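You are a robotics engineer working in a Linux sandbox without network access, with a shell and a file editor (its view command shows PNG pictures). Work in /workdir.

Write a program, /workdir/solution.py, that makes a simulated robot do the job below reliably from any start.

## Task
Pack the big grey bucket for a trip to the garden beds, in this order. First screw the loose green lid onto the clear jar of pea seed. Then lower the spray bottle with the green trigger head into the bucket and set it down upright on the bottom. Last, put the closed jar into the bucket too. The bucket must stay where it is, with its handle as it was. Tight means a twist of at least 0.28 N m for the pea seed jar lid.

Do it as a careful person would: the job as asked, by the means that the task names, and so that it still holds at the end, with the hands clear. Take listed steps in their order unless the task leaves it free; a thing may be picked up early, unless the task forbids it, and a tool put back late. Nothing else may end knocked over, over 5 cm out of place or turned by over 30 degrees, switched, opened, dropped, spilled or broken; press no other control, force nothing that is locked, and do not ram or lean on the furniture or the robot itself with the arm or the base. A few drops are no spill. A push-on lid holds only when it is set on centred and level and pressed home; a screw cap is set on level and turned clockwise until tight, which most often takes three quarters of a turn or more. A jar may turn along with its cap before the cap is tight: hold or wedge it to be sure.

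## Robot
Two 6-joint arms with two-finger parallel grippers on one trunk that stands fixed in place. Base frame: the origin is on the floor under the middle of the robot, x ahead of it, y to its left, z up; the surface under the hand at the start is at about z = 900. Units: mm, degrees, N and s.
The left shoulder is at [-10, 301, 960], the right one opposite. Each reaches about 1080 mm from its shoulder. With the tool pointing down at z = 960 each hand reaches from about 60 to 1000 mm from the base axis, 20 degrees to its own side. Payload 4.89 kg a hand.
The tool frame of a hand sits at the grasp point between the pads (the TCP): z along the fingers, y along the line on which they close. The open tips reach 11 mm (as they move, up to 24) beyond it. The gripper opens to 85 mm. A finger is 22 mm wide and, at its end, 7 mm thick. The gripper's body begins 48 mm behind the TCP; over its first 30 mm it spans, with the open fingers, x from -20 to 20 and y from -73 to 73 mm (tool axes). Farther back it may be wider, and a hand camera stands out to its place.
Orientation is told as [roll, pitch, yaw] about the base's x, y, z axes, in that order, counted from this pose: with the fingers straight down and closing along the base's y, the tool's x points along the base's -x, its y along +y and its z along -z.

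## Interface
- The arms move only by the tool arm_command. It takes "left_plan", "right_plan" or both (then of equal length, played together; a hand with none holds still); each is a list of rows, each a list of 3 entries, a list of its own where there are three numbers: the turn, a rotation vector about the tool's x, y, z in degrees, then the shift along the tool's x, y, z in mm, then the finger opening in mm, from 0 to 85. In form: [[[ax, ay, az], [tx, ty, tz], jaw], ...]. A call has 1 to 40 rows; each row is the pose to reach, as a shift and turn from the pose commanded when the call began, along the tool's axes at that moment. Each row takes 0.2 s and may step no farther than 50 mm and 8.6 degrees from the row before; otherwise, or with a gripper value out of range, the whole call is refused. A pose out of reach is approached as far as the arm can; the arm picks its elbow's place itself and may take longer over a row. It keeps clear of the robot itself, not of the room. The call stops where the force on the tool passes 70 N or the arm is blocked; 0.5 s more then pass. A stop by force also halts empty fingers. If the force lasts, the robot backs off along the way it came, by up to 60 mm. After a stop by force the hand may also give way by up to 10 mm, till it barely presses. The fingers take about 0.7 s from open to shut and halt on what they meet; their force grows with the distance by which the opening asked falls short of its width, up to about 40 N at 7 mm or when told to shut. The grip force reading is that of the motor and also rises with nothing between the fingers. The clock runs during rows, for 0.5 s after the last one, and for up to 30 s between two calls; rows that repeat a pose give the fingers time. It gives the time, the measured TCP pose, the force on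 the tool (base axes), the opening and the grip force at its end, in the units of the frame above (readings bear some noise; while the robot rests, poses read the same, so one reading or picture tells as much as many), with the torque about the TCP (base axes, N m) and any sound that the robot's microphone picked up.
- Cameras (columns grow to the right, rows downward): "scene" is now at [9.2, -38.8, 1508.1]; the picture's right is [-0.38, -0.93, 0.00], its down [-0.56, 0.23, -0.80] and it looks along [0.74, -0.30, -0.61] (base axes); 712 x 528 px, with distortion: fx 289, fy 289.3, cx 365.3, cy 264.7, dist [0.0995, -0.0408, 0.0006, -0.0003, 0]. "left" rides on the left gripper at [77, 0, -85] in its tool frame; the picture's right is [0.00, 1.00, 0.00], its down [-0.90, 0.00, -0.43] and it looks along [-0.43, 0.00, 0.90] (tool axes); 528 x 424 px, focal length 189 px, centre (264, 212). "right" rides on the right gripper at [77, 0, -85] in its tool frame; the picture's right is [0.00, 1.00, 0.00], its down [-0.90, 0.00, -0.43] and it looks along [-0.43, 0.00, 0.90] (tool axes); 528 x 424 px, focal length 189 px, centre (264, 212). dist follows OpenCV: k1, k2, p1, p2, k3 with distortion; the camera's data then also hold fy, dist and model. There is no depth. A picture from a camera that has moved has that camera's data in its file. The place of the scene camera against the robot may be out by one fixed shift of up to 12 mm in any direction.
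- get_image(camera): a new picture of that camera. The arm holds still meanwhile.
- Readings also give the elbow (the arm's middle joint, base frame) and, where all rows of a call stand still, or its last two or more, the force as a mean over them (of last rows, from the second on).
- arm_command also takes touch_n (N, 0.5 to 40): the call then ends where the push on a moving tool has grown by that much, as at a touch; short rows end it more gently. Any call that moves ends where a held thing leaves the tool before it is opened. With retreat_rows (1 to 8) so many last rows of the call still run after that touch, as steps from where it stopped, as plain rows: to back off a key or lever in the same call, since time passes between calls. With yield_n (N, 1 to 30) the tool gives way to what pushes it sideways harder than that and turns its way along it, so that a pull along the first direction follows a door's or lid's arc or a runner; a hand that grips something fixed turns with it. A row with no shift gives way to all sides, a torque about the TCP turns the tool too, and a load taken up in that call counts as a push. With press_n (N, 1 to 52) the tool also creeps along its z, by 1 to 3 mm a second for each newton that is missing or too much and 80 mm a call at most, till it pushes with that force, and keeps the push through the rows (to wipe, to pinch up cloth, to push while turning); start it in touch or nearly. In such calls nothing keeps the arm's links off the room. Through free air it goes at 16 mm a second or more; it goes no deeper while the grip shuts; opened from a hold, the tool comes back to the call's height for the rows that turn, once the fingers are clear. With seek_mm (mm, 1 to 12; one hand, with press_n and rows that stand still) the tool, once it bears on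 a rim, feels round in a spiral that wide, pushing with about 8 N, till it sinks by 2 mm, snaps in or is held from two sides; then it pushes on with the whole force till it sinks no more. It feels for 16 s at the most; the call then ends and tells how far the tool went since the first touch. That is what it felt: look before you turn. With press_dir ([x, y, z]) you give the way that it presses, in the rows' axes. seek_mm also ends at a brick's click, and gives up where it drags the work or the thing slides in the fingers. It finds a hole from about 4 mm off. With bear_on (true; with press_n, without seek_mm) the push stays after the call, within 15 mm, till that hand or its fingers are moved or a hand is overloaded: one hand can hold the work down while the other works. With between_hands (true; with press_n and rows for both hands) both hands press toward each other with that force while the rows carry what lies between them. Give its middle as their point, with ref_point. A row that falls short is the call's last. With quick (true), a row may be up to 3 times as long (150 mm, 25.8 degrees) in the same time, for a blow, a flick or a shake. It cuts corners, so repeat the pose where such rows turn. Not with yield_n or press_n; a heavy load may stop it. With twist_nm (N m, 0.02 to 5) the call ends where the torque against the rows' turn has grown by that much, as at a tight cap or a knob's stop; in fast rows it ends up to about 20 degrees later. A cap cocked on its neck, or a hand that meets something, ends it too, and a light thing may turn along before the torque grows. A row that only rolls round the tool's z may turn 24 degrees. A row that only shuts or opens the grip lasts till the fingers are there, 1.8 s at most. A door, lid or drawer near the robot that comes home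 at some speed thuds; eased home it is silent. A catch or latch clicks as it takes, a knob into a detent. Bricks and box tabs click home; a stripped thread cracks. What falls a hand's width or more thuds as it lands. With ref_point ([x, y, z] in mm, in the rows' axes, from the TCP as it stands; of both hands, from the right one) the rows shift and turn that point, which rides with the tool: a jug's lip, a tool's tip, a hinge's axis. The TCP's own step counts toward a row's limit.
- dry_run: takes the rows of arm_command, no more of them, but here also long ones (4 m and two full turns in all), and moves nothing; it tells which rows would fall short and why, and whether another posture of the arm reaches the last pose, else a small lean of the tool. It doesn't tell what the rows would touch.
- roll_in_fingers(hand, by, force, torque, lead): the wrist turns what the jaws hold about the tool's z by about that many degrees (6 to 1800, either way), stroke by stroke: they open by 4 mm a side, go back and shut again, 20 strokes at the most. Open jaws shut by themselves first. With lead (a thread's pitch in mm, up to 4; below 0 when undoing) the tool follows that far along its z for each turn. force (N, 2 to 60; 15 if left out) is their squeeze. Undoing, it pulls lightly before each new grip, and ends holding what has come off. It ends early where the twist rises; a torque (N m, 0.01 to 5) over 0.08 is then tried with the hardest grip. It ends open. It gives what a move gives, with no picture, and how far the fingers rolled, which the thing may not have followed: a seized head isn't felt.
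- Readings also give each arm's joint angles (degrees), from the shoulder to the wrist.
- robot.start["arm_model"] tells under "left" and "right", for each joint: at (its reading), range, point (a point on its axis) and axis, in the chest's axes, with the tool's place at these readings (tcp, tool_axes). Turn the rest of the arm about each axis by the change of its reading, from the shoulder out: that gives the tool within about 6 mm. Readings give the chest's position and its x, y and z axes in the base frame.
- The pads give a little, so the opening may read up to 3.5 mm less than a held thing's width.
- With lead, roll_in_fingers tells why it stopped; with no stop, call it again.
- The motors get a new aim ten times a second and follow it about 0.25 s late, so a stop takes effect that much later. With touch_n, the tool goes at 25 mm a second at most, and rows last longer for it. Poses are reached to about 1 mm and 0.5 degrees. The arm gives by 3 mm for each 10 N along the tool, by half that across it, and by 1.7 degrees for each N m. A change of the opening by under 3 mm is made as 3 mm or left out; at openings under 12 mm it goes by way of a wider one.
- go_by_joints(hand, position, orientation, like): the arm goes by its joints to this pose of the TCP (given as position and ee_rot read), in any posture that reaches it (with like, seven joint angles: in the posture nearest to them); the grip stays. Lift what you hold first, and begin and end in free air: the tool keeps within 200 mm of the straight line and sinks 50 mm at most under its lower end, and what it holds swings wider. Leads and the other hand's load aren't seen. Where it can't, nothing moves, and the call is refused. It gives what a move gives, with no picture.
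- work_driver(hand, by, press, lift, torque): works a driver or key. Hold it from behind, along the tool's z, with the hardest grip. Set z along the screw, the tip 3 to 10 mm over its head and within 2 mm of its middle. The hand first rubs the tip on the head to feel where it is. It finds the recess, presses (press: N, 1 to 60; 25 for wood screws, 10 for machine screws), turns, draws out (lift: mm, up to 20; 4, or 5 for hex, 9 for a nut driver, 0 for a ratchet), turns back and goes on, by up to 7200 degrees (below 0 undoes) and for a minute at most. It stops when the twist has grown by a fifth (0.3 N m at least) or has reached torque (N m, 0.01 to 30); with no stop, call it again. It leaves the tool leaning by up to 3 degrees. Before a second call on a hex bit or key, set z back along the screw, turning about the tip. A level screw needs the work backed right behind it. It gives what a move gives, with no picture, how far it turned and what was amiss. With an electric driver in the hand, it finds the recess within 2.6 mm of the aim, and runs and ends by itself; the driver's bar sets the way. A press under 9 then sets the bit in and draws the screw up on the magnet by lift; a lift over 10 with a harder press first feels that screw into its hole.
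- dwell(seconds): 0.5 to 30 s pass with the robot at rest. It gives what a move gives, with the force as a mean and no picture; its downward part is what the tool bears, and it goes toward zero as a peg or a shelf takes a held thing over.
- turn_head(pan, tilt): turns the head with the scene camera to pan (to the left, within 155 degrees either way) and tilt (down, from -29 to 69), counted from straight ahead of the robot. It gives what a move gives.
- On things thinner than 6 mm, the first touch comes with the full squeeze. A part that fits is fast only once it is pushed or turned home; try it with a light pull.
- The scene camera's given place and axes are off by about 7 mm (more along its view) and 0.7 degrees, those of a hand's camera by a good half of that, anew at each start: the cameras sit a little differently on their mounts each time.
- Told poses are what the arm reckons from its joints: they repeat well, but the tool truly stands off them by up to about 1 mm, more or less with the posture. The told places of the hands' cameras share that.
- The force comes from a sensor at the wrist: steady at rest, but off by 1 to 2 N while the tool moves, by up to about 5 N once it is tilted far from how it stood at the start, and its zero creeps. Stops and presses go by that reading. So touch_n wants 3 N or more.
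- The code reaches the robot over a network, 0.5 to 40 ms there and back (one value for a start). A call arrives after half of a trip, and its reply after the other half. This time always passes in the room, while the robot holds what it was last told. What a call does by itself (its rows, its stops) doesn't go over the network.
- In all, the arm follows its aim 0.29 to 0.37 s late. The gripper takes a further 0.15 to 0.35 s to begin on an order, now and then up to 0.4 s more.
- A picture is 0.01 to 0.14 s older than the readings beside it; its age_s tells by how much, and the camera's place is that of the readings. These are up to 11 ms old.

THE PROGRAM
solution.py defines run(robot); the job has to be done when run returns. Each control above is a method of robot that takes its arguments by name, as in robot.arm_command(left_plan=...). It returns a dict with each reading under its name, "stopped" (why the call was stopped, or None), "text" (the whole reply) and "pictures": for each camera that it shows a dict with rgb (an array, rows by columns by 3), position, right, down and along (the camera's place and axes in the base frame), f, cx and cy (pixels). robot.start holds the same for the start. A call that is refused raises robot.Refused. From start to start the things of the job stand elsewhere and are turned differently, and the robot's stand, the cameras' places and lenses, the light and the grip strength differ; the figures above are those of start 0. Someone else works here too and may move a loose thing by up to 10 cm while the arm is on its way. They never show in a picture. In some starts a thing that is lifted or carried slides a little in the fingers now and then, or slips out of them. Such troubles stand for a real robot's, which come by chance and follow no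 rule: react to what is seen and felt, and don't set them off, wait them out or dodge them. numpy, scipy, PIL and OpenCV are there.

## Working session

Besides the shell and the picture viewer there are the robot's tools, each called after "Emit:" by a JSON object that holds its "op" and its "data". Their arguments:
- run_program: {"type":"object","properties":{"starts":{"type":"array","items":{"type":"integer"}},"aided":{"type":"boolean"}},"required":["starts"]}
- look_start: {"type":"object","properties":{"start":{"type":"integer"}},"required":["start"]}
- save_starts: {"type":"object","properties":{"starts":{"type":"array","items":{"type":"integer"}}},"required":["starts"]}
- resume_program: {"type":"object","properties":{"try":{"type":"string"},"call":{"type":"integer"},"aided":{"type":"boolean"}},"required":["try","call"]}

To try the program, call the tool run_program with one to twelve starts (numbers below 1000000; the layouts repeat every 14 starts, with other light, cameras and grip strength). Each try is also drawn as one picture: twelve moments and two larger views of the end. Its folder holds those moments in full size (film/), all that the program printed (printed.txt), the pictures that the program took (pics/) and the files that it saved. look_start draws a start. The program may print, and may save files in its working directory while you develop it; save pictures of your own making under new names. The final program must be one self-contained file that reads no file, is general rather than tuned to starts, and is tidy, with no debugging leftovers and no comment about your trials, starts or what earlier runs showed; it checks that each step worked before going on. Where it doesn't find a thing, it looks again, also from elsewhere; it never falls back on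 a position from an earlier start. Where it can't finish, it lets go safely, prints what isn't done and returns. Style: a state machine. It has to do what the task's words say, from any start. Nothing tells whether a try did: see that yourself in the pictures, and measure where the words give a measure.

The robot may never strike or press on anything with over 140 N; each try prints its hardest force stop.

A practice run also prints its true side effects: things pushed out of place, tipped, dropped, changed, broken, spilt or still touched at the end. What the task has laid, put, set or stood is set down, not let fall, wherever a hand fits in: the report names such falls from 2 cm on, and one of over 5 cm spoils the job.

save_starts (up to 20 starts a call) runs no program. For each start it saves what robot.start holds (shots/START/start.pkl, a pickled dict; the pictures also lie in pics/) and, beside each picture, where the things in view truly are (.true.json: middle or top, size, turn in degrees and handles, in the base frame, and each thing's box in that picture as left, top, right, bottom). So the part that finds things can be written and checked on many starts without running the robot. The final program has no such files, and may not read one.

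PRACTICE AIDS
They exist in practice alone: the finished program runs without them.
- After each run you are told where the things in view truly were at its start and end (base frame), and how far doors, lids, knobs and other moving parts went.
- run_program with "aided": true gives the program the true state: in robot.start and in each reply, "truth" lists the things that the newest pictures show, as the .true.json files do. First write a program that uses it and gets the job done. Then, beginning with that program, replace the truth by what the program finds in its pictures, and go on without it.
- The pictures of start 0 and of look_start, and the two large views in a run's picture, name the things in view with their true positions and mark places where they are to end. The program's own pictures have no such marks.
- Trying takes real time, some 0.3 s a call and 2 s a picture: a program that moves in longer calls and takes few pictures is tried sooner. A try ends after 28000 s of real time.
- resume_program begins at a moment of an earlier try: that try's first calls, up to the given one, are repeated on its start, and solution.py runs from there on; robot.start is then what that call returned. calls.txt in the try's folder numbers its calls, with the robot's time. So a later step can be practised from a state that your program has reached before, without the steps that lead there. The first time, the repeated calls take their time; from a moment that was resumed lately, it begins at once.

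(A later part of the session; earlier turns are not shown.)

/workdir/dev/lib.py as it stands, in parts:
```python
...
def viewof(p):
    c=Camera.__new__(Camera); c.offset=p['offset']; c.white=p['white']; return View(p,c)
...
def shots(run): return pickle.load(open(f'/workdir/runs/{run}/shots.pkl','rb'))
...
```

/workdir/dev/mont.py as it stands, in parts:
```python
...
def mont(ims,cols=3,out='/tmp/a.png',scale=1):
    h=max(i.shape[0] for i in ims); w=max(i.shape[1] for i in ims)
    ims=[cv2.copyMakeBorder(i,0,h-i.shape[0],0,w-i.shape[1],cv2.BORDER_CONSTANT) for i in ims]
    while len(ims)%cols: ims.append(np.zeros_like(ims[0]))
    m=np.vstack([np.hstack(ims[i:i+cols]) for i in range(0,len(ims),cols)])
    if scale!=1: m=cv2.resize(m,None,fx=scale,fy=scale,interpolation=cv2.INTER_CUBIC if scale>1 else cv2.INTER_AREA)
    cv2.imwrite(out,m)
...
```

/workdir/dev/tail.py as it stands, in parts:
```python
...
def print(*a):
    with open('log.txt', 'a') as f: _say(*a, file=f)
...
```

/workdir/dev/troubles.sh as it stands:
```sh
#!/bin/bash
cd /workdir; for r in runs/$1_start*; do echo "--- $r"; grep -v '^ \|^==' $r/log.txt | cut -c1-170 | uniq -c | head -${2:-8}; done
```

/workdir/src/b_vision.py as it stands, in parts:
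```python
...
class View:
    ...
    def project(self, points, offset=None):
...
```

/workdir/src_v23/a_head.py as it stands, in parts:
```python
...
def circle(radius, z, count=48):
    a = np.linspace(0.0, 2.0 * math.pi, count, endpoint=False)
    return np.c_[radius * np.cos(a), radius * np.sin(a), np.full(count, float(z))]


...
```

Emit:
{"op": "run_program", "data": {"starts": [87,73,94,95,96,97,98,99,100,101,102,103], "aided": true}}

```text
start 87: the program ran to its end; ended at 364 s after 151 calls; force stops 0; side effects: none; picture: runs/024_start87/film.png
truly, at the start (base frame, mm): pea seed jar middle [530.0, -154.0, 951.0], turned -130.0 degrees; plant mister middle [683.0, -319.0, 1012.0], turned -76.0 degrees; bucket middle [768.0, -79.0, 1032.0], turned 14.0 degrees
truly, at the end (base frame, mm): pea seed jar middle [743.0, -126.0, 955.0], turned 67.0 degrees; plant mister middle [769.0, -32.0, 1016.0], turned -142.0 degrees; bucket middle [768.0, -79.0, 1032.0], turned 14.0 degrees
truly, parts that move: plant mister trigger turns from 0 (shut) to 20 (open) degrees: -0 at the start, -0 to -0 on the way, -0 at the end; bucket handle turns from 93 (shut) to -93 (open) degrees: 93 at the start, 93 to 93 on the way, 93 at the end

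start 73: the program ran to its end; ended at 348 s after 142 calls; force stops 0; side effects: none; picture: runs/024_start73/film.png
truly, at the start (base frame, mm): pea seed jar middle [530.0, -154.0, 951.0], turned -130.0 degrees; plant mister middle [683.0, -319.0, 1012.0], turned -76.0 degrees; bucket middle [768.0, -79.0, 1032.0], turned 14.0 degrees
truly, at the end (base frame, mm): pea seed jar middle [715.0, -92.0, 955.0], turned 49.0 degrees; plant mister middle [812.0, -94.0, 1016.0], turned -144.0 degrees; bucket middle [768.0, -79.0, 1032.0], turned 14.0 degrees
truly, parts that move: plant mister trigger turns from 0 (shut) to 20 (open) degrees: -0 at the start, -0 to -0 on the way, -0 at the end; bucket handle turns from 93 (shut) to -93 (open) degrees: 93 at the start, 93 to 93 on the way, 93 at the end

start 94: the program ran to its end; ended at 439 s after 187 calls; force stops 0; side effects: none; picture: runs/024_start94/film.png
truly, at the start (base frame, mm): pea seed jar middle [452.0, -11.0, 951.0], turned 100.0 degrees; plant mister middle [514.0, -344.0, 1012.0], turned -146.0 degrees; bucket middle [739.0, 56.0, 1032.0], turned -83.0 degrees; bucket handle middle [607.0, 40.0, 1138.0], turned to 93.0 degrees (shut 93.0, open -93.0); plant mister trigger middle [540.0, -327.0, 1078.0], turned to -0.0 degrees (shut 0.0, open 20.0)
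truly, at the end (base frame, mm): pea seed jar middle [729.0, 6.0, 955.0], turned -67.0 degrees; plant mister middle [730.0, 103.0, 1016.0], turned -128.0 degrees; bucket middle [739.0, 56.0, 1032.0], turned -83.0 degrees
truly, parts that move: bucket handle turns from 93 (shut) to -93 (open) degrees: 93 at the start, 93 to 93 on the way, 93 at the end; plant mister trigger turns from 0 (shut) to 20 (open) degrees: -0 at the start, -0 to -0 on the way, -0 at the end

start 95: the program ran to its end; ended at 330 s after 139 calls; force stops 0; side effects: none; picture: runs/024_start95/film.png
truly, at the start (base frame, mm): pea seed jar middle [434.0, -73.0, 951.0], turned 4.0 degrees; plant mister middle [771.0, -430.0, 1012.0], turned -101.0 degrees; bucket middle [679.0, -87.0, 1032.0], turned 63.0 degrees
truly, at the end (base frame, mm): pea seed jar middle [672.0, -139.0, 955.0], turned -151.0 degrees; plant mister middle [661.0, -42.0, 1016.0], turned -123.0 degrees; bucket middle [679.0, -87.0, 1032.0], turned 63.0 degrees
truly, parts that move: bucket handle turns from 93 (shut) to -93 (open) degrees: 93 at the start, 93 to 93 on the way, 93 at the end; plant mister trigger turns from 0 (shut) to 20 (open) degrees: -0 at the start, -0 to -0 on the way, -0 at the end

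start 96: the program ran to its end; ended at 347 s after 139 calls; force stops 0; side effects: none; picture: runs/024_start96/film.png
truly, at the start (base frame, mm): pea seed jar middle [551.0, -90.0, 951.0], turned -134.0 degrees; plant mister middle [621.0, -497.0, 1012.0], turned -1.0 degrees; bucket middle [808.0, -42.0, 1032.0], turned 21.0 degrees
truly, at the end (base frame, mm): pea seed jar middle [755.0, -37.0, 955.0], turned 107.0 degrees; plant mister middle [852.0, -58.0, 1016.0], turned -145.0 degrees; bucket middle [808.0, -42.0, 1032.0], turned 21.0 degrees
truly, parts that move: plant mister trigger turns from 0 (shut) to 20 (open) degrees: -0 at the start, -0 to -0 on the way, -0 at the end; bucket handle turns from 93 (shut) to -93 (open) degrees: 93 at the start, 93 to 93 on the way, 93 at the end

start 97: the program ran to its end; ended at 351 s after 146 calls; force stops 0; side effects: none; picture: runs/024_start97/film.png
truly, at the start (base frame, mm): pea seed jar middle [484.0, 15.0, 951.0], turned 112.0 degrees; plant mister middle [604.0, -396.0, 1012.0], turned -129.0 degrees; bucket middle [778.0, 45.0, 1032.0], turned 173.0 degrees; plant mister trigger middle [624.0, -372.0, 1078.0], turned to -0.0 degrees (shut 0.0, open 20.0)
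truly, at the end (base frame, mm): pea seed jar middle [729.0, 25.0, 955.0], turned -80.0 degrees; plant mister middle [826.0, 40.0, 1016.0], turned -134.0 degrees; bucket middle [778.0, 45.0, 1032.0], turned 173.0 degrees
truly, parts that move: plant mister trigger turns from 0 (shut) to 20 (open) degrees: -0 at the start, -0 to -0 on the way, -0 at the end; bucket handle turns from 93 (shut) to -93 (open) degrees: 93 at the start, 93 to 93 on the way, 93 at the end

start 98: the program ran to its end; ended at 326 s after 133 calls; force stops 0; side effects: none; picture: runs/024_start98/film.png
truly, at the start (base frame, mm): pea seed jar middle [421.0, -9.0, 951.0], turned -154.0 degrees; plant mister middle [838.0, -470.0, 1012.0], turned -44.0 degrees; bucket middle [801.0, -117.0, 1032.0], turned -8.0 degrees
truly, at the end (base frame, mm): pea seed jar middle [837.0, -151.0, 958.0], turned 141.0 degrees; plant mister middle [770.0, -74.0, 1016.0], turned -12.0 degrees; bucket middle [801.0, -117.0, 1032.0], turned -8.0 degrees
truly, parts that move: bucket handle turns from 93 (shut) to -93 (open) degrees: 93 at the start, 93 to 93 on the way, 93 at the end; plant mister trigger turns from 0 (shut) to 20 (open) degrees: -0 at the start, -0 to -0 on the way, -0 at the end

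start 99: the program ran to its end; ended at 463 s after 207 calls; force stops 0; side effects: bucket was pushed out of place; picture: runs/024_start99/film.png
truly, at the start (base frame, mm): pea seed jar middle [413.0, -43.0, 951.0], turned -114.0 degrees; plant mister middle [567.0, -329.0, 1012.0], turned 77.0 degrees; bucket middle [834.0, 75.0, 1032.0], turned -1.0 degrees; plant mister trigger middle [560.0, -360.0, 1078.0], turned to -0.0 degrees (shut 0.0, open 20.0)
truly, at the end (base frame, mm): pea seed jar middle [412.0, -43.0, 951.0], turned -114.0 degrees; plant mister middle [876.0, 101.0, 1017.0], turned -146.0 degrees; bucket middle [916.0, 129.0, 1034.0], turned -1.0 degrees
truly, parts that move: plant mister trigger turns from 0 (shut) to 20 (open) degrees: -0 at the start, -0 to -0 on the way, -0 at the end; bucket handle turns from 93 (shut) to -93 (open) degrees: 93 at the start, 93 to 93 on the way, 93 at the end

start 100: the program ran to its end; ended at 347 s after 153 calls; force stops 0; side effects: none; picture: runs/024_start100/film.png
truly, at the start (base frame, mm): pea seed jar middle [637.0, 13.0, 951.0], turned -99.0 degrees; plant mister middle [617.0, -273.0, 1012.0], turned 100.0 degrees; bucket middle [850.0, -191.0, 1032.0], turned -90.0 degrees; plant mister trigger middle [622.0, -304.0, 1078.0], turned to -0.0 degrees (shut 0.0, open 20.0); bucket handle middle [717.0, -191.0, 1138.0], turned to 93.0 degrees (shut 93.0, open -93.0)
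truly, at the end (base frame, mm): pea seed jar middle [793.0, -195.0, 955.0], turned 16.0 degrees; plant mister middle [871.0, -237.0, 1016.0], turned 165.0 degrees; bucket middle [850.0, -191.0, 1032.0], turned -90.0 degrees
truly, parts that move: plant mister trigger turns from 0 (shut) to 20 (open) degrees: -0 at the start, -0 to -0 on the way, -0 at the end; bucket handle turns from 93 (shut) to -93 (open) degrees: 93 at the start, 93 to 93 on the way, 93 at the end

start 101: the program ran to its end; ended at 364 s after 148 calls; force stops 0; side effects: none; picture: runs/024_start101/film.png
truly, at the start (base frame, mm): pea seed jar middle [530.0, -154.0, 951.0], turned -130.0 degrees; plant mister middle [683.0, -319.0, 1012.0], turned -76.0 degrees; bucket middle [768.0, -79.0, 1032.0], turned 14.0 degrees; plant mister trigger middle [676.0, -289.0, 1078.0], turned to -0.0 degrees (shut 0.0, open 20.0)
truly, at the end (base frame, mm): pea seed jar middle [720.0, -101.0, 955.0], turned 59.0 degrees; plant mister middle [816.0, -84.0, 1016.0], turned -132.0 degrees; bucket middle [768.0, -79.0, 1032.0], turned 14.0 degrees
truly, parts that move: plant mister trigger turns from 0 (shut) to 20 (open) degrees: -0 at the start, -0 to -0 on the way, -0 at the end; bucket handle turns from 93 (shut) to -93 (open) degrees: 93 at the start, 93 to 93 on the way, 93 at the end

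start 102: the program ran to its end; ended at 352 s after 157 calls; force stops 0; side effects: none; picture: runs/024_start102/film.png
truly, at the start (base frame, mm): pea seed jar middle [400.0, -33.0, 951.0], turned -38.0 degrees; plant mister middle [760.0, -568.0, 1012.0], turned -74.0 degrees; bucket middle [779.0, -114.0, 1032.0], turned 166.0 degrees
truly, at the end (base frame, mm): pea seed jar middle [733.0, -101.0, 955.0], turned 94.0 degrees; plant mister middle [820.0, -148.0, 1016.0], turned -165.0 degrees; bucket middle [779.0, -114.0, 1032.0], turned 166.0 degrees
truly, parts that move: plant mister trigger turns from 0 (shut) to 20 (open) degrees: -0 at the start, -0 to -0 on the way, -0 at the end; bucket handle turns from 93 (shut) to -93 (open) degrees: 93 at the start, 93 to 93 on the way, 93 at the end; wand valve turns from 0 (shut) to 90 (open) degrees: -0 at the start, -0 to -0 on the way, -0 at the end

start 103: the program ran to its end; ended at 358 s after 148 calls; force stops 0; side effects: none; picture: runs/024_start103/film.png
truly, at the start (base frame, mm): pea seed jar middle [557.0, 127.0, 951.0], turned -76.0 degrees; plant mister middle [517.0, -338.0, 1012.0], turned -111.0 degrees; bucket middle [774.0, 2.0, 1032.0], turned 0.0 degrees; plant mister trigger middle [528.0, -308.0, 1078.0], turned to -0.0 degrees (shut 0.0, open 20.0)
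truly, at the end (base frame, mm): pea seed jar middle [753.0, -46.0, 955.0], turned 129.0 degrees; plant mister middle [769.0, 49.0, 1016.0], turned -137.0 degrees; bucket middle [774.0, 2.0, 1032.0], turned 0.0 degrees
truly, parts that move: plant mister trigger turns from 0 (shut) to 20 (open) degrees: -0 at the start, -0 to -0 on the way, -0 at the end; bucket handle turns from 93 (shut) to -93 (open) degrees: 93 at the start, 93 to 93 on the way, 93 at the end
```

```bash
cd /workdir && dev/troubles.sh 024 14; sed -n '/== pack_bottle/,$p' runs/024_start99/log.txt | cut -c1-220 | head -70
```

```text
--- runs/024_start100
      1 pack_bottle: the right arm was stopped: stopped in row 6 (right hand): the held thing left the tool; the commanded pose is now the measured one
      1 Done: the lid is tight, and the bottle and the jar stand in the bucket.
--- runs/024_start101
      1 Done: the lid is tight, and the bottle and the jar stand in the bucket.
--- runs/024_start102
      1 pack_bottle: the bottle slid in the fingers as it was lifted
      1 Done: the lid is tight, and the bottle and the jar stand in the bucket.
--- runs/024_start103
      1 Done: the lid is tight, and the bottle and the jar stand in the bucket.
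--- runs/024_start73
      1 Done: the lid is tight, and the bottle and the jar stand in the bucket.
--- runs/024_start87
      1 Done: the lid is tight, and the bottle and the jar stand in the bucket.
--- runs/024_start94
      1 pack_bottle: the bottle slid in the fingers as it was lifted
      1 pack_jar: the right arm was stopped: stopped in row 6 (right hand): the held thing left the tool; the commanded pose is now the measured one
      1 Done: the lid is tight, and the bottle and the jar stand in the bucket.
--- runs/024_start95
      1 Done: the lid is tight, and the bottle and the jar stand in the bucket.
--- runs/024_start96
      1 Done: the lid is tight, and the bottle and the jar stand in the bucket.
--- runs/024_start97
      1 pack_jar: the right arm was stopped: stopped in row 5 (right hand): the held thing left the tool; the commanded pose is now the measured one
      1 Done: the lid is tight, and the bottle and the jar stand in the bucket.
--- runs/024_start98
      1 Done: the lid is tight, and the bottle and the jar stand in the bucket.
--- runs/024_start99
      1 pack_bottle: the right arm was stopped: stopped in row 10 (right hand): the force on the tool changed by as much as was asked; the commanded pose now lies on the row's li
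     10 pack_jar: there is no room for the jar beside the bottle
      1 Not done: packing the jar, the last check
== pack_bottle #76 t=174.4
   [20] bottle [ 568.4 -319.2 -102.7] sup 0.99 err [-0.8  0.   0.3]
   plan 11.69 [ 755.1   19.7 1192.3    1.1   -1.8   25.4] [  0.    0.  205.    0.  -38.6   0. ]
   [21] bottle [ 568.1 -321.  -102.2] sup 0.72 err [-1.2 -1.7  0.8]
   grip 24.00 [-0.6 -1.6  0.5] [ 0.3 -0.1  0.1]
   [22] in hand bottle gap 24.0 F 39.6 [-2.1 -1.6  0.3] believed [ 567.3 -320.8  926.1    0.    -0.  -102.4] seen [ 568.8 -311.7  924.7    0.    -0.  -102.4] sup 0.16 true [ 566.1 -324.2  900.  -102.     0. ]
   [23] in hand bottle gap 24.0 F 39.5 [-1.1 -1.5 -4.4] believed [ 491.4 -336.  1049.2    0.1   -0.  -102.4] seen [ 489.8 -342.5 1057.7    0.1   -0.  -102.4] sup 0.19 true [ 490.1 -340.2 1023.  -102.     0. ]
   [24] in hand bottle gap 24.0 F 39.5 [ 0.   0.6 -5.1] believed [ 650.5  -46.1 1192.     1.3   -1.6   25.2] seen [ 641.4  -50.9 1191.2    1.3   -1.6   25.2] sup 0.19 true [ 651.9  -46.2 1161.    25.     2. ]
   [25] in hand bottle gap 24.0 F 39.6 [-0.5  0.2 -4.6] believed [ 754.5   20.5 1191.7    1.2   -1.5   25.2] seen [ 744.4   15.7 1191.1    1.2   -1.5   25.2] sup 0.19 true [ 753.9   19.8 1162.    25.     1. ]
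   #93 arm_command ['stopped in row 10 (right hand): the force on the tool changed by as much as was asked; the commanded']
pack_bottle: the right arm was stopped: stopped in row 10 (right hand): the force on the tool changed by as much as was asked; the commanded pose now lies on the row's line, as far along as the tool got
== recover #93 t=212.2
   [26] in hand bottle gap 24.0 F 39.9 [-1.8 -1.7 -4.1] believed [ 567.6 -321.2  960.2    0.     0.1 -102.1] seen [ 565.8 -328.5  968.6    0.     0.1 -102.1] sup 0.19 true [ 567.1 -322.2  927.  -102.     1. ]
   [27] in hand bottle gap 24.0 F 40.4 [-1.5 -1.4  3.2] believed [ 568.4 -320.9  932.2   -0.1    0.  -102. ] seen [ 566.9 -327.6  940.4   -0.1    0.  -102. ] sup 0.20 true [ 568.1 -322.2  899.  -102.     1. ]
   #103 arm_command ['stopped in row 3 (right hand): the force on the tool changed by as much as was asked; the commanded ']
   touch stopped in row 3 (right hand): the force on the tool changed [ 568.5 -320.7  932.1   -0.2    0.  -102.3] [-1.4 -1.4 -1.1]
== survey #109 t=248.0
   [28] bottle [ 552.5 -325.9 -103.7] sup 0.99 err [-15.6  -5.7  -1.7]
   [28] jar [399.5 -56.4   0. ] sup 0.89 err [-12.5 -13.4   0. ]
== measure #111 t=249.1
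   [29] bucket [913.5 129.5   0. ] sup 0.82 err [-2.5  1.5  0. ]
   [30] bucket [914.6 127.9   0. ] sup 0.66 err [-1.4 -0.1  0. ]
   [31] bottle [ 567.8 -320.3 -102.1] sup 1.00 err [-0.3 -0.1 -0.1]
== pack_bottle #117 t=259.6
   [32] bottle [ 567.7 -320.3 -102.3] sup 0.98 err [-0.4 -0.1 -0.3]
   plan -9.23 [ 834.9   55.6 1197.1    5.5   -8.6   34.5] [  0.   0. 205.   0. -39.   0.]
   [33] bottle [ 567.5 -321.7 -101.8] sup 0.71 err [-0.6 -1.5  0.2]
   grip 24.40 [-1.1 -1.8  0.6] [ 0.3 -0.2  0.1]
   [34] in hand bottle gap 24.4 F 39.3 [-1.6 -2.2 -4.7] believed [ 567.3 -321.7  924.9   -0.1    0.1 -101.8] seen [ 567.  -318.3  924.5   -0.1    0.1 -101.8] sup 0.65 true [ 568.1 -320.2  925.  -102.     0. ]
   [35] in hand bottle gap 24.4 F 39.2 [-1.6 -1.3 -4.9] believed [ 566.5 -319.7 1129.3   -0.1    0.1 -101.8] seen [ 566.8 -318.9 1129.8   -0.1    0.1 -101.8] sup 0.55 true [ 568.1 -321.2 1130.  -102.     0. ]
   [36] in hand bottle gap 24.4 F 40.0 [ 0.1  0.4 -4.6] believed [ 834.    56.1 1197.1    5.6   -8.5   34.4] seen [ 833.1   56.  1196.8    5.6   -8.5   34.4] sup 0.60 true [ 818.7   47.4 1191.    34.    10. ]
   [37] in hand bottle gap 24.4 F 39.6 [ 0.   0.7 -4.6] believed [866.7  94.9 933.9  -0.2   0.   34.5] seen [866.7  94.9 933.9  -0.2   0.   34.5] sup 0.00 true [868.7  98.4 934.   34.    0. ]
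   #136 arm_command ['stopped in row 20 (right hand): the force on the tool changed by as much as was asked; the commanded']
   touch stopped in row 20 (right hand): the force on the tool change [866.7  93.9 904.5  -0.2  -0.   34.5] [ 0.4  1.  -1.8]
   [38] bottle [867.1  96.2  34.6] sup 0.84 err [-0.6  0.8  0.6]
== pack_jar #141 t=327.9
   plan left -9.03 [ 856.1  179.4 1204.    -7.   -20.5 -112.7]
pack_jar: there is no room for the jar beside the bottle
== recover #141 t=327.9
== survey #144 t=336.6
   [39] jar [399.6 -56.4   0. ] sup 0.87 err [-12.4 -13.4   0. ]
== measure #146 t=337.6
   [40] bucket [912.5 129.9   0. ] sup 0.69 err [-3.5  0.9  0. ]
== pack_jar #148 t=342.0
   plan left -9.41 [ 839.6  144.3 1203.1   -6.5  -19.1  -61.6]
pack_jar: there is no room for the jar beside the bottle
== recover #148 t=342.0
== survey #151 t=350.5
   [41] jar [399.6 -56.4   0. ] sup 0.87 err [-12.4 -13.4   0. ]
== measure #153 t=351.5
   [42] bucket [913.7 129.3   0. ] sup 0.69 err [-2.3  0.3  0. ]
== pack_jar #155 t=356.0
   plan left -6.91 [ 844.5  195.8 1202.4   -6.1  -18.   145.9]
pack_jar: there is no room for the jar beside the bottle
== recover #155 t=356.0
== survey #158 t=364.5
   [43] jar [399.6 -56.4   0. ] sup 0.84 err [-12.4 -13.4   0. ]
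== measure #160 t=365.5
   [44] bucket [910.7 125.9   0. ] sup 0.68 err [-5.3 -3.1  0. ]
== pack_jar #162 t=370.0
   plan left -7.23 [ 830.9  158.4 1202.    -6.   -17.4 -214.2]
pack_jar: there is no room for the jar beside the bottle
== recover #162 t=370.0
== survey #165 t=378.4
   [45] jar [399.5 -56.3   0. ] sup 0.87 err [-12.5 -13.3   0. ]
== measure #167 t=379.5
   [46] bucket [912.9 130.    0. ] sup 0.68 err [-3.1  1.   0. ]
== pack_jar #169 t=383.9
   plan left -8.00 [ 931.   180.6 1209.1   -9.7  -28.5  -93.5]
pack_jar: there is no room for the jar beside the bottle
```

```bash
cd /workdir && sed -n '/== pack_bottle/,$p' runs/024_start98/log.txt | cut -c1-220 | head -70
```

```text
== pack_bottle #73 t=167.6
   [20] bottle [ 845.4 -477.4  136.7] sup 0.93 err [ 0.3 -0.5  0.7]
   plan 11.22 [ 723.9 -152.5 1198.6    4.8  -11.8  149.2] [  0.    0.  205.    0.   11.6  -0. ]
   [21] bottle [ 844.9 -477.6  136.5] sup 0.96 err [-0.3 -0.7  0.5]
   grip 23.70 [0.4 0.7 1.5] [-0.1  0.  -0.1]
   [22] in hand bottle gap 23.7 F 38.8 [-0.1  0.5 -5.1] believed [ 844.2 -478.   924.9   -0.     0.1  136.4] seen [ 844.7 -478.   925.3   -0.     0.1  136.4] sup 0.69 true [ 845.2 -477.9  925.   136.     0. ]
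   [23] in hand bottle gap 23.7 F 38.8 [ 0.4  0.3 -5. ] believed [ 726.8 -468.  1129.5   -0.     0.1  136.4] seen [ 727.  -468.4 1129.6   -0.     0.1  136.4] sup 0.65 true [ 727.2 -467.9 1129.   136.     0. ]
   [24] in hand bottle gap 23.7 F 38.5 [ 0.7  0.3 -5.1] believed [ 624.7 -193.4 1198.1    4.5  -11.6  149. ] seen [ 625.9 -192.9 1192.7    4.5  -11.6  149. ] sup 0.81 true [ 600.6 -200.2 1180.   149.    12. ]
   replan 13.69 [ 735.  -187.4 1197.6    4.1  -10.2  167.6]
   [25] in hand bottle gap 23.7 F 38.5 [ 0.8  0.5 -5. ] believed [ 626.2 -193.  1197.8    4.5  -11.6  149. ] seen [ 626.1 -193.3 1197.3    4.5  -11.6  149. ] sup 0.79 true [ 601.6 -200.2 1185.   149.    12. ]
   [26] in hand bottle gap 23.7 F 39.0 [ 0.   1.2 -4.4] believed [ 735.7 -186.8 1197.9    4.2  -10.5  167.7] seen [ 735.7 -186.4 1198.6    4.2  -10.5  167.7] sup 0.65 true [ 712.7 -194.2 1186.   167.    10. ]
   [27] in hand bottle gap 23.7 F 38.5 [ 0.3  0.6 -4.1] believed [785.5 -79.9 933.4  -0.2   0.2 167.6] seen [785.9 -80.1 933.9  -0.2   0.2 167.6] sup 0.77 true [782.8 -79.1 933.  168.    2. ]
   #95 arm_command ['stopped in row 19 (right hand): the force on the tool changed by as much as was asked; the commanded']
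   touch stopped in row 19 (right hand): the force on the tool change [785.5 -77.7 904.9   0.3  -0.  167.6] [ 0.1  0.8 -2.2]
   [28] bottle [779.  -76.9 167.5] sup 0.79 err [-0.8 -0.8 -0.5]
== pack_jar #100 t=237.5
   plan right 16.29 [ 857.2 -152.2 1206.5    9.7  -23.9  -17.8]
   [29] jar [421.8  -9.4   0. ] sup 0.86 err [-0.2 -0.4  0. ]
   [30] jar [421.5  -9.8  48.6] sup 0.83 err [-0.5 -0.8  0. ]
   grip 57.50 [0.3 0.5 0. ] [-0.1  0.   0. ]
   [31] in hand jar gap 57.5 F 38.3 [ 0.2  0.6 -1.8] believed [421.4 -10.3 924.4  -0.1  -0.   48.6] seen [419.7 -11.3 926.3  -0.1  -0.   48.6] sup 0.76 true [ 422.   -9.  925. -155.    0.]
   [32] in hand jar gap 57.5 F 38.4 [ 0.   0.6 -1.9] believed [ 366.   -73.8 1269.9   -0.1   -0.    48.6] seen [ 366.4  -73.9 1269.8   -0.1   -0.    48.6] sup 0.72 true [ 368.  -72. 1268. -155.    0.]
   [33] in hand jar gap 57.5 F 38.4 [ 0.3  1.3 -1.7] believed [ 736.8 -192.6 1268.8    9.8  -23.7  -18.1] seen [ 736.6 -192.2 1268.9    9.8  -23.7  -18.1] sup 0.72 true [ 719. -201. 1249.  137.   26.]
   [34] in hand jar gap 57.5 F 38.4 [ 0.5  1.3 -1.7] believed [ 857.5 -152.6 1206.2    9.7  -24.   -18. ] seen [ 857.5 -152.2 1206.6    9.7  -24.   -18. ] sup 0.78 true [ 839. -161. 1186.  136.   26.]
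   [35] in hand jar gap 57.5 F 39.1 [-0.1  0.7 -1.5] believed [ 838.5 -147.1  934.    -0.3   -0.1  -17.9] seen [ 838.1 -147.7  934.4   -0.3   -0.1  -17.9] sup 0.72 true [ 841. -148.  932.  139.    0.]
   #121 arm_command ['stopped in row 18 (right hand): the force on the tool changed by as much as was asked; the commanded']
   touch stopped in row 18 (right hand): the force on the tool change [ 838.1 -146.1  907.6   -0.1   -0.1  -17.6] [0.  0.8 1.2]
   [36] jar [ 840.2 -148.1  -17.6] sup 0.87 err [3.2 2.9 0. ]
== inspect #126 t=303.6
   [37] bottle [779.3 -76.6 168. ] sup 0.89 err [-0.4 -0.5 -0. ]
Done: the lid is tight, and the bottle and the jar stand in the bucket.
```

View /workdir/runs/024_start99/film.png

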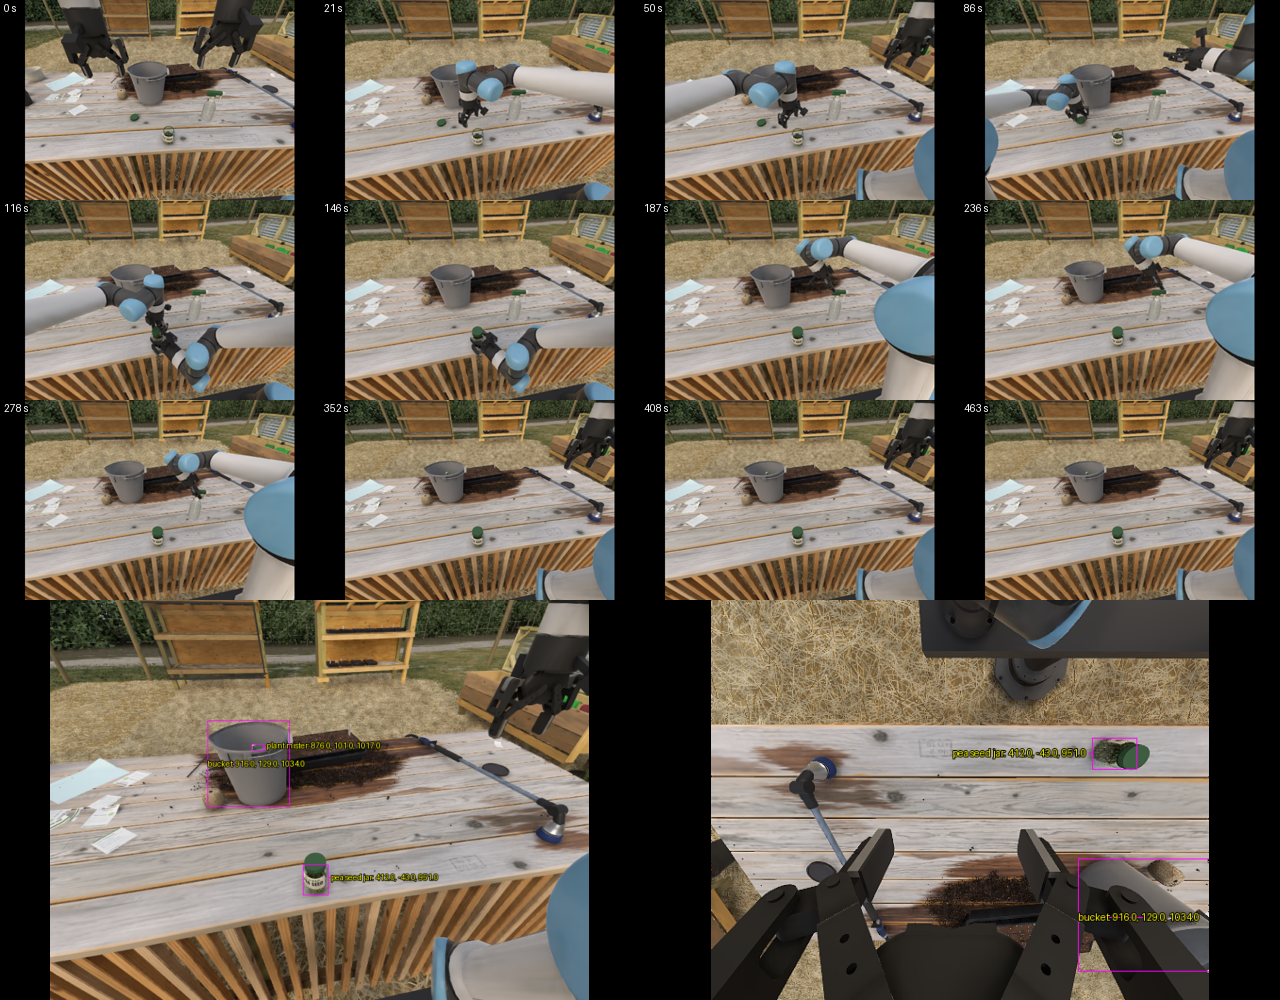

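```bash
cd /workdir && cat dev/mont.py; cat > /tmp/v.py <<'EOF'
exec(open('/workdir/dev/lib.py').read())
A=shots('024_start99'); B=shots('024_start98')
ims=[A[i]['rgb'][...,::-1] for i in (22,25,34,37)]+[B[i]['rgb'][...,::-1] for i in (36,37)]
cv2.imwrite('/tmp/v.png',np.vstack([np.hstack(ims[:3]),np.hstack(ims[3:])]))
for i in (28,35,36,37): print(i,B[i]['truth'])
EOF
python3 /tmp/v.py
```

```text
import sys,cv2,numpy as np,pickle
def mont(ims,cols=3,out='/tmp/a.png',scale=1):
    h=max(i.shape[0] for i in ims); w=max(i.shape[1] for i in ims)
    ims=[cv2.copyMakeBorder(i,0,h-i.shape[0],0,w-i.shape[1],cv2.BORDER_CONSTANT) for i in ims]
    while len(ims)%cols: ims.append(np.zeros_like(ims[0]))
    m=np.vstack([np.hstack(ims[i:i+cols]) for i in range(0,len(ims),cols)])
    if scale!=1: m=cv2.resize(m,None,fx=scale,fy=scale,interpolation=cv2.INTER_CUBIC if scale>1 else cv2.INTER_AREA)
    cv2.imwrite(out,m)
if __name__=='__main__':
    S=pickle.load(open(sys.argv[1]+'/shots.pkl','rb'))
    idx=[int(a) for a in sys.argv[2].split(',')]
    mont([S[i]['rgb'][...,::-1] for i in idx],int(sys.argv[3]) if len(sys.argv)>3 else 3,scale=float(sys.argv[4]) if len(sys.argv)>4 else 1)
28 {'jar': {'name': 'pea seed jar', 'centre': [422.0, -9.0, 951.0], 'size': [68.0, 68.0, 103.0], 'yaw': -155.0, 'tilt': 0, 'foot_top_z': [900.0, 1003.0]}, 'bottle': {'name': 'plant mister', 'centre': [770.0, -74.0, 1016.0], 'size': [94.0, 74.0, 225.0], 'yaw': -12.0, 'tilt': 0, 'foot_top_z': [904.0, 1129.0]}, 'bucket': {'name': 'bucket', 'centre': [801.0, -117.0, 1032.0], 'size': [280.0, 276.0, 265.0], 'yaw': -8.0, 'tilt': 0, 'foot_top_z': [900.0, 1165.0]}}
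35 {'jar': {'name': 'pea seed jar', 'centre': [841.0, -148.0, 984.0], 'size': [68.0, 68.0, 103.0], 'yaw': 139.0, 'tilt': 0, 'foot_top_z': [932.0, 1035.0]}, 'bottle': {'name': 'plant mister', 'centre': [770.0, -74.0, 1016.0], 'size': [94.0, 74.0, 225.0], 'yaw': -12.0, 'tilt': 0, 'foot_top_z': [904.0, 1129.0]}, 'bucket': {'name': 'bucket', 'centre': [801.0, -117.0, 1032.0], 'size': [280.0, 276.0, 265.0], 'yaw': -8.0, 'tilt': 0, 'foot_top_z': [900.0, 1165.0]}, 'lid': {'name': 'pea seed jar lid', 'centre': [840.0, -148.0, 1031.0], 'size': [58.0, 57.0, 15.0], 'yaw': 70.0, 'tilt': 0, 'foot_top_z': [1024.0, 1039.0]}}
36 {'jar': {'name': 'pea seed jar', 'centre': [837.0, -151.0, 958.0], 'size': [68.0, 68.0, 103.0], 'yaw': 141.0, 'tilt': 6, 'foot_top_z': [903.0, 1013.0]}, 'bottle': {'name': 'plant mister', 'centre': [770.0, -74.0, 1016.0], 'size': [94.0, 74.0, 225.0], 'yaw': -12.0, 'tilt': 0, 'foot_top_z': [904.0, 1129.0]}, 'bucket': {'name': 'bucket', 'centre': [801.0, -117.0, 1032.0], 'size': [280.0, 276.0, 265.0], 'yaw': -8.0, 'tilt': 0, 'foot_top_z': [900.0, 1165.0]}, 'lid': {'name': 'pea seed jar lid', 'centre': [840.0, -148.0, 1005.0], 'size': [58.0, 57.0, 15.0], 'yaw': 72.0, 'tilt': 6, 'foot_top_z': [994.0, 1017.0]}}
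37 {'jar': {'name': 'pea seed jar', 'centre': [837.0, -151.0, 958.0], 'size': [68.0, 68.0, 103.0], 'yaw': 141.0, 'tilt': 6, 'foot_top_z': [903.0, 1013.0]}, 'bottle': {'name': 'plant mister', 'centre': [770.0, -74.0, 1016.0], 'size': [94.0, 74.0, 225.0], 'yaw': -12.0, 'tilt': 0, 'foot_top_z': [904.0, 1129.0]}, 'bucket': {'name': 'bucket', 'centre': [801.0, -117.0, 1032.0], 'size': [280.0, 276.0, 265.0], 'yaw': -8.0, 'tilt': 0, 'foot_top_z': [900.0, 1165.0]}, 'lid': {'name': 'pea seed jar lid', 'centre': [840.0, -148.0, 1005.0], 'size': [58.0, 57.0, 15.0], 'yaw': 72.0, 'tilt': 6, 'foot_top_z': [994.0, 1017.0]}}
```

View /tmp/v.png

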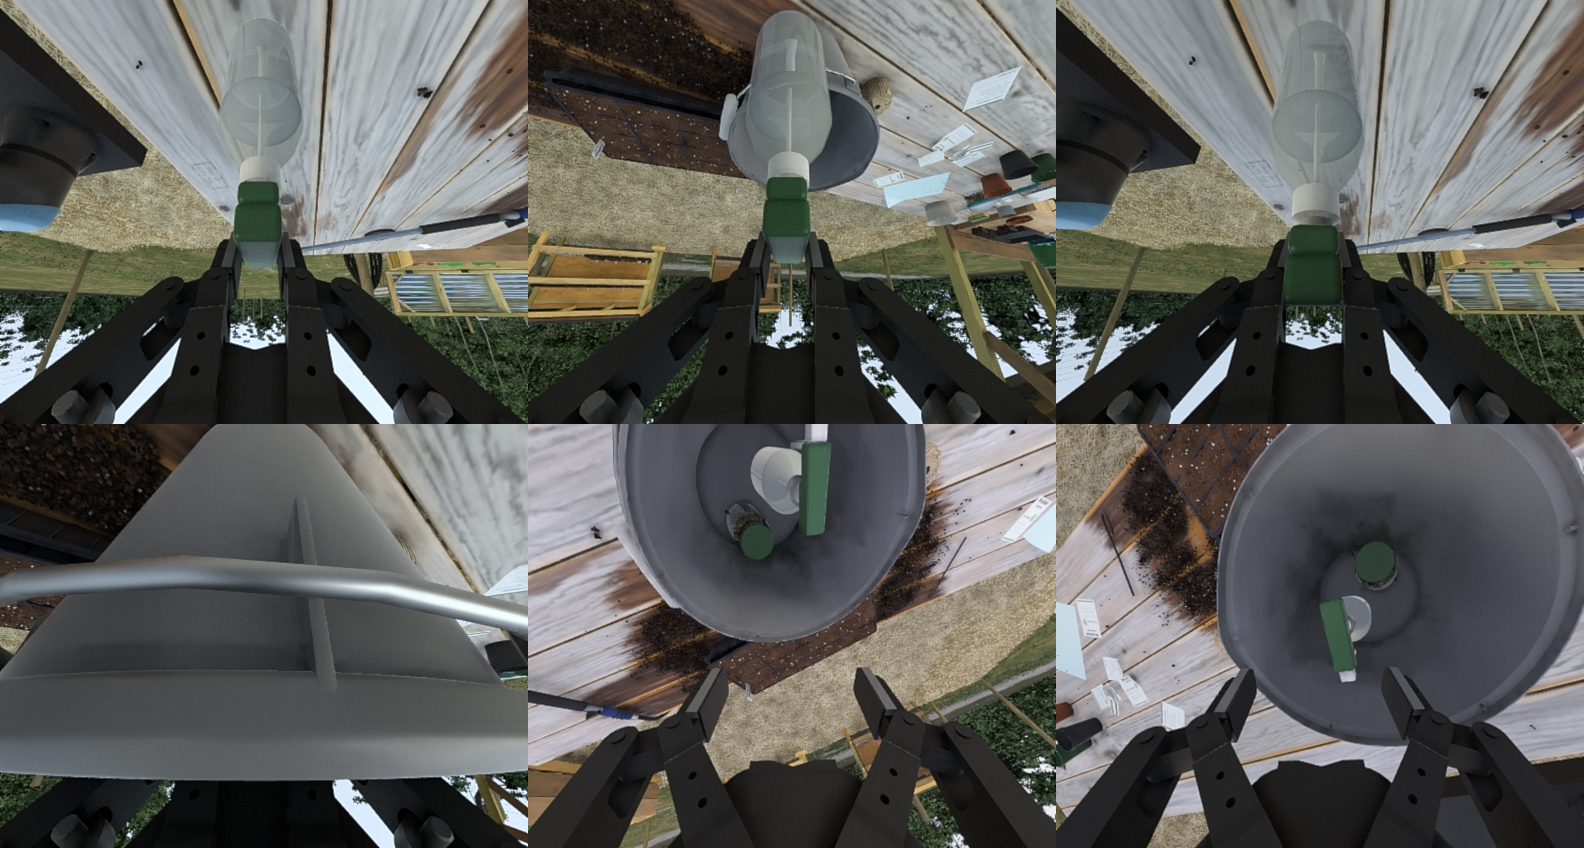

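```bash
cd /workdir && cat > /tmp/v.py <<'EOF'
exec(open('/workdir/dev/lib.py').read())
B=shots('024_start98')
ims=[]
for i in (28,34,35,36,37):
    v=viewof(B[i]); c=v.project(np.array([[825.,-160,904]]))[0]; k=4
    M=np.array([[k,0,250-k*c[0]],[0,k,250-k*c[1]]])
    im=cv2.warpAffine(np.clip(B[i]['rgb'][...,::-1]*1.8,0,255).astype(np.uint8),M,(500,500),flags=cv2.INTER_CUBIC)
    for q in v.project(circle(34,904,24)+(837,-151,0)): cv2.circle(im,tuple(np.round(M@[*q,1]).astype(int)),1,(0,0,255),-1)
    ims.append(im)
mont(ims,3,'/tmp/v.png')
EOF
python3 /tmp/v.py; for r in runs/024_start* runs/020_start*; do echo $r $(sed -n '/== pack_jar/,$p' $r/log.txt | grep -B2 '   touch' | grep -v '#' | tail -2 | sed 's/.*seen/seen/; s/.*tool change/touch/' | tr '\n' ' '); done
```

```text
runs/024_start100 seen [ 817.7 -160. 935.3 -0.3 -0.2 153.3] sup 0.66 true [ 814. -160. 932. 15. 2.] touch [ 816.7 -158.6 907.3 0.2 0.2 153.3] [-0.3 -0.8 0.1]
runs/024_start101 seen [ 722.4 -98.4 934.1 -0.2 -0.1 -141.6] sup 0.71 true [ 720. -100. 933. 59. 1.] touch [ 721.8 -98.3 905.1 0.3 -0.2 -141.6] [-0.1 -0.3 0.4]
runs/024_start102 seen [ 736.6 -101.5 934.3 -0.4 -0.2 -178.8] sup 0.78 true [ 734. -102. 933. 94. 0.] touch [ 736. -100.2 905.8 0.2 0.2 -179.3] [-0.4 0.7 0.8]
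runs/024_start103 seen [ 754.6 -44.9 934.3 -0. -0.2 -128. ] sup 0.80 true [754. -46. 934. 129. 0.] touch [ 753.7 -45.1 904.4 0. 0.2 -128. ] [-0.5 -0.3 -0.3]
runs/024_start73 seen [ 715.9 -92.9 933.6 -0.1 0.3 -151.2] sup 0.76 true [715. -94. 933. 49. 0.] touch [ 716.4 -91.3 905.1 0.3 -0.2 -151.2] [-0.1 0.6 1.2]
runs/024_start87 seen [ 744.5 -124.3 934. -0.2 0.3 -133.1] sup 0.76 true [ 743. -127. 932. 67. 1.] touch [ 744.6 -124. 905.6 0. -0.1 -132.6] [-0.7 0.1 1.1]
runs/024_start94 seen [ 731. 7.2 933.9 -0.2 -0.2 -118.6] sup 0.73 true [729. 5. 933. -67. 0.] touch [ 731. 8. 904.9 0. 0.1 -118.3] [ 0.2 -0.1 0.1]
runs/024_start95 seen [ 674.1 -137.6 934. 0.1 -0. -111.7] sup 0.68 true [ 672. -140. 933. -151. 0.] touch [ 674. -137.9 905. 0. 0. -111.7] [-0.2 -0.4 0.3]
runs/024_start96 seen [ 758. -36.6 935. 0. -0.1 -164.3] sup 0.74 true [754. -37. 933. 107. 0.] touchd [ 758.6 -37. 905.3 -0.1 -0.1 -164.3] [0.7 0.2 0.8]
runs/024_start97 seen [ 729.7 26.7 933.8 0.1 -0.2 -143.1] sup 0.76 true [729. 25. 932. -80. 1.] touch [ 729.6 26.5 905.6 0.1 -0.2 -143.1] [0.3 0.6 0.8]
runs/024_start98 seen [ 838.1 -147.7 934.4 -0.3 -0.1 -17.9] sup 0.72 true [ 841. -148. 932. 139. 0.] touch [ 838.1 -146.1 907.6 -0.1 -0.1 -17.6] [0. 0.8 1.2]
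runs/024_start99
runs/020_start60 seen [ 741. -146.8 933.6 -0.1 0.4 -154.8] sup 0.71 true [ 740. -148. 933. 118. 0.] touch [ 741.2 -147.8 904.9 -0.2 0. -154.3] -1.90 [-0.6 0. 0.3]
runs/020_start67 seen [ 631.4 -80.9 933.4 0. 0. -173.6] sup 0.74 true [629. -79. 932. 148. 0.] touch [ 632. -80.8 905. 0. 0. -173.6] -1.70 [-0.3 -0.2 0.4]
runs/020_start68 seen [ 781.9 -85.5 934.4 -0.2 -0.3 -137. ] sup 0.69 true [779. -87. 932. 53. 0.] touch [ 781.2 -85.7 905.9 -0.1 0. -136.6] -1.40 [0. 0. 0.8]
runs/020_start69 seen [ 731.2 27.3 934.5 0.1 0.3 -143.5] sup 0.69 true [729. 26. 933. -72. 1.] touch [ 733.2 26.2 905.2 -0. -0.1 -143.5] -0.70 [ 0. -0.1 0.9]
runs/020_start70 seen [ 750. -135.9 934.7 -0. 0.2 -179.4] sup 0.66 true [ 747. -136. 932. -22. 1.] touch [ 750.5 -135.4 906.1 -0. 0.2 -179.4] -1.10 [ 0.2 -0.1 1.4]
runs/020_start71 seen [793.8 106.9 933.6 0.4 0. 152.7] sup 0.71 true [792. 106. 932. 92. 0.] touchd [793.4 105.2 905.5 -0. 0.1 152.7] 0.10 [0.8 0.8 1.1]
runs/020_start72 seen [ 803.2 -199.2 935.3 0. 0. 171.4] sup 0.67 true [ 800. -198. 933. 34. 0.] touch [ 803. -198.4 906.4 0. 0. 171.4] -0.90 [-0.5 -0.2 0.4]
runs/020_start73
runs/020_start74 seen [ 752.6 -158.9 934. 0.2 -0.1 -136.6] sup 0.81 true [ 751. -161. 933. 135. 0.] touch [ 751.6 -158.6 904.6 -0.2 0.5 -136.6] -0.80 [-0.9 0.6 0.8]
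runs/020_start75 seen [ 757.1 -46.9 934. -0.4 -0.1 -125.2] sup 0.72 true [756. -49. 932. 141. 1.] touch [ 756.1 -46.3 905.4 0. -0.1 -125.2] -1.30 [ 0.1 -0.1 0.7]
runs/020_start76 seen [726.6 47.8 934.5 0.3 -0. 155.1] sup 0.73 true [724. 48. 933. 114. 0.] touch [726.1 46.7 905.1 -0.2 0.1 155.6] -0.80 [ 0.1 -0.1 1. ]
runs/020_start77 seen [ 758.5 -116.1 934.2 -0.1 0.1 -135.8] sup 0.70 true [ 757. -117. 934. -127. 0.] touch [ 758.7 -117. 904.6 -0.1 0. -135.8] -1.10 [-0.1 -0.4 0.8]
```

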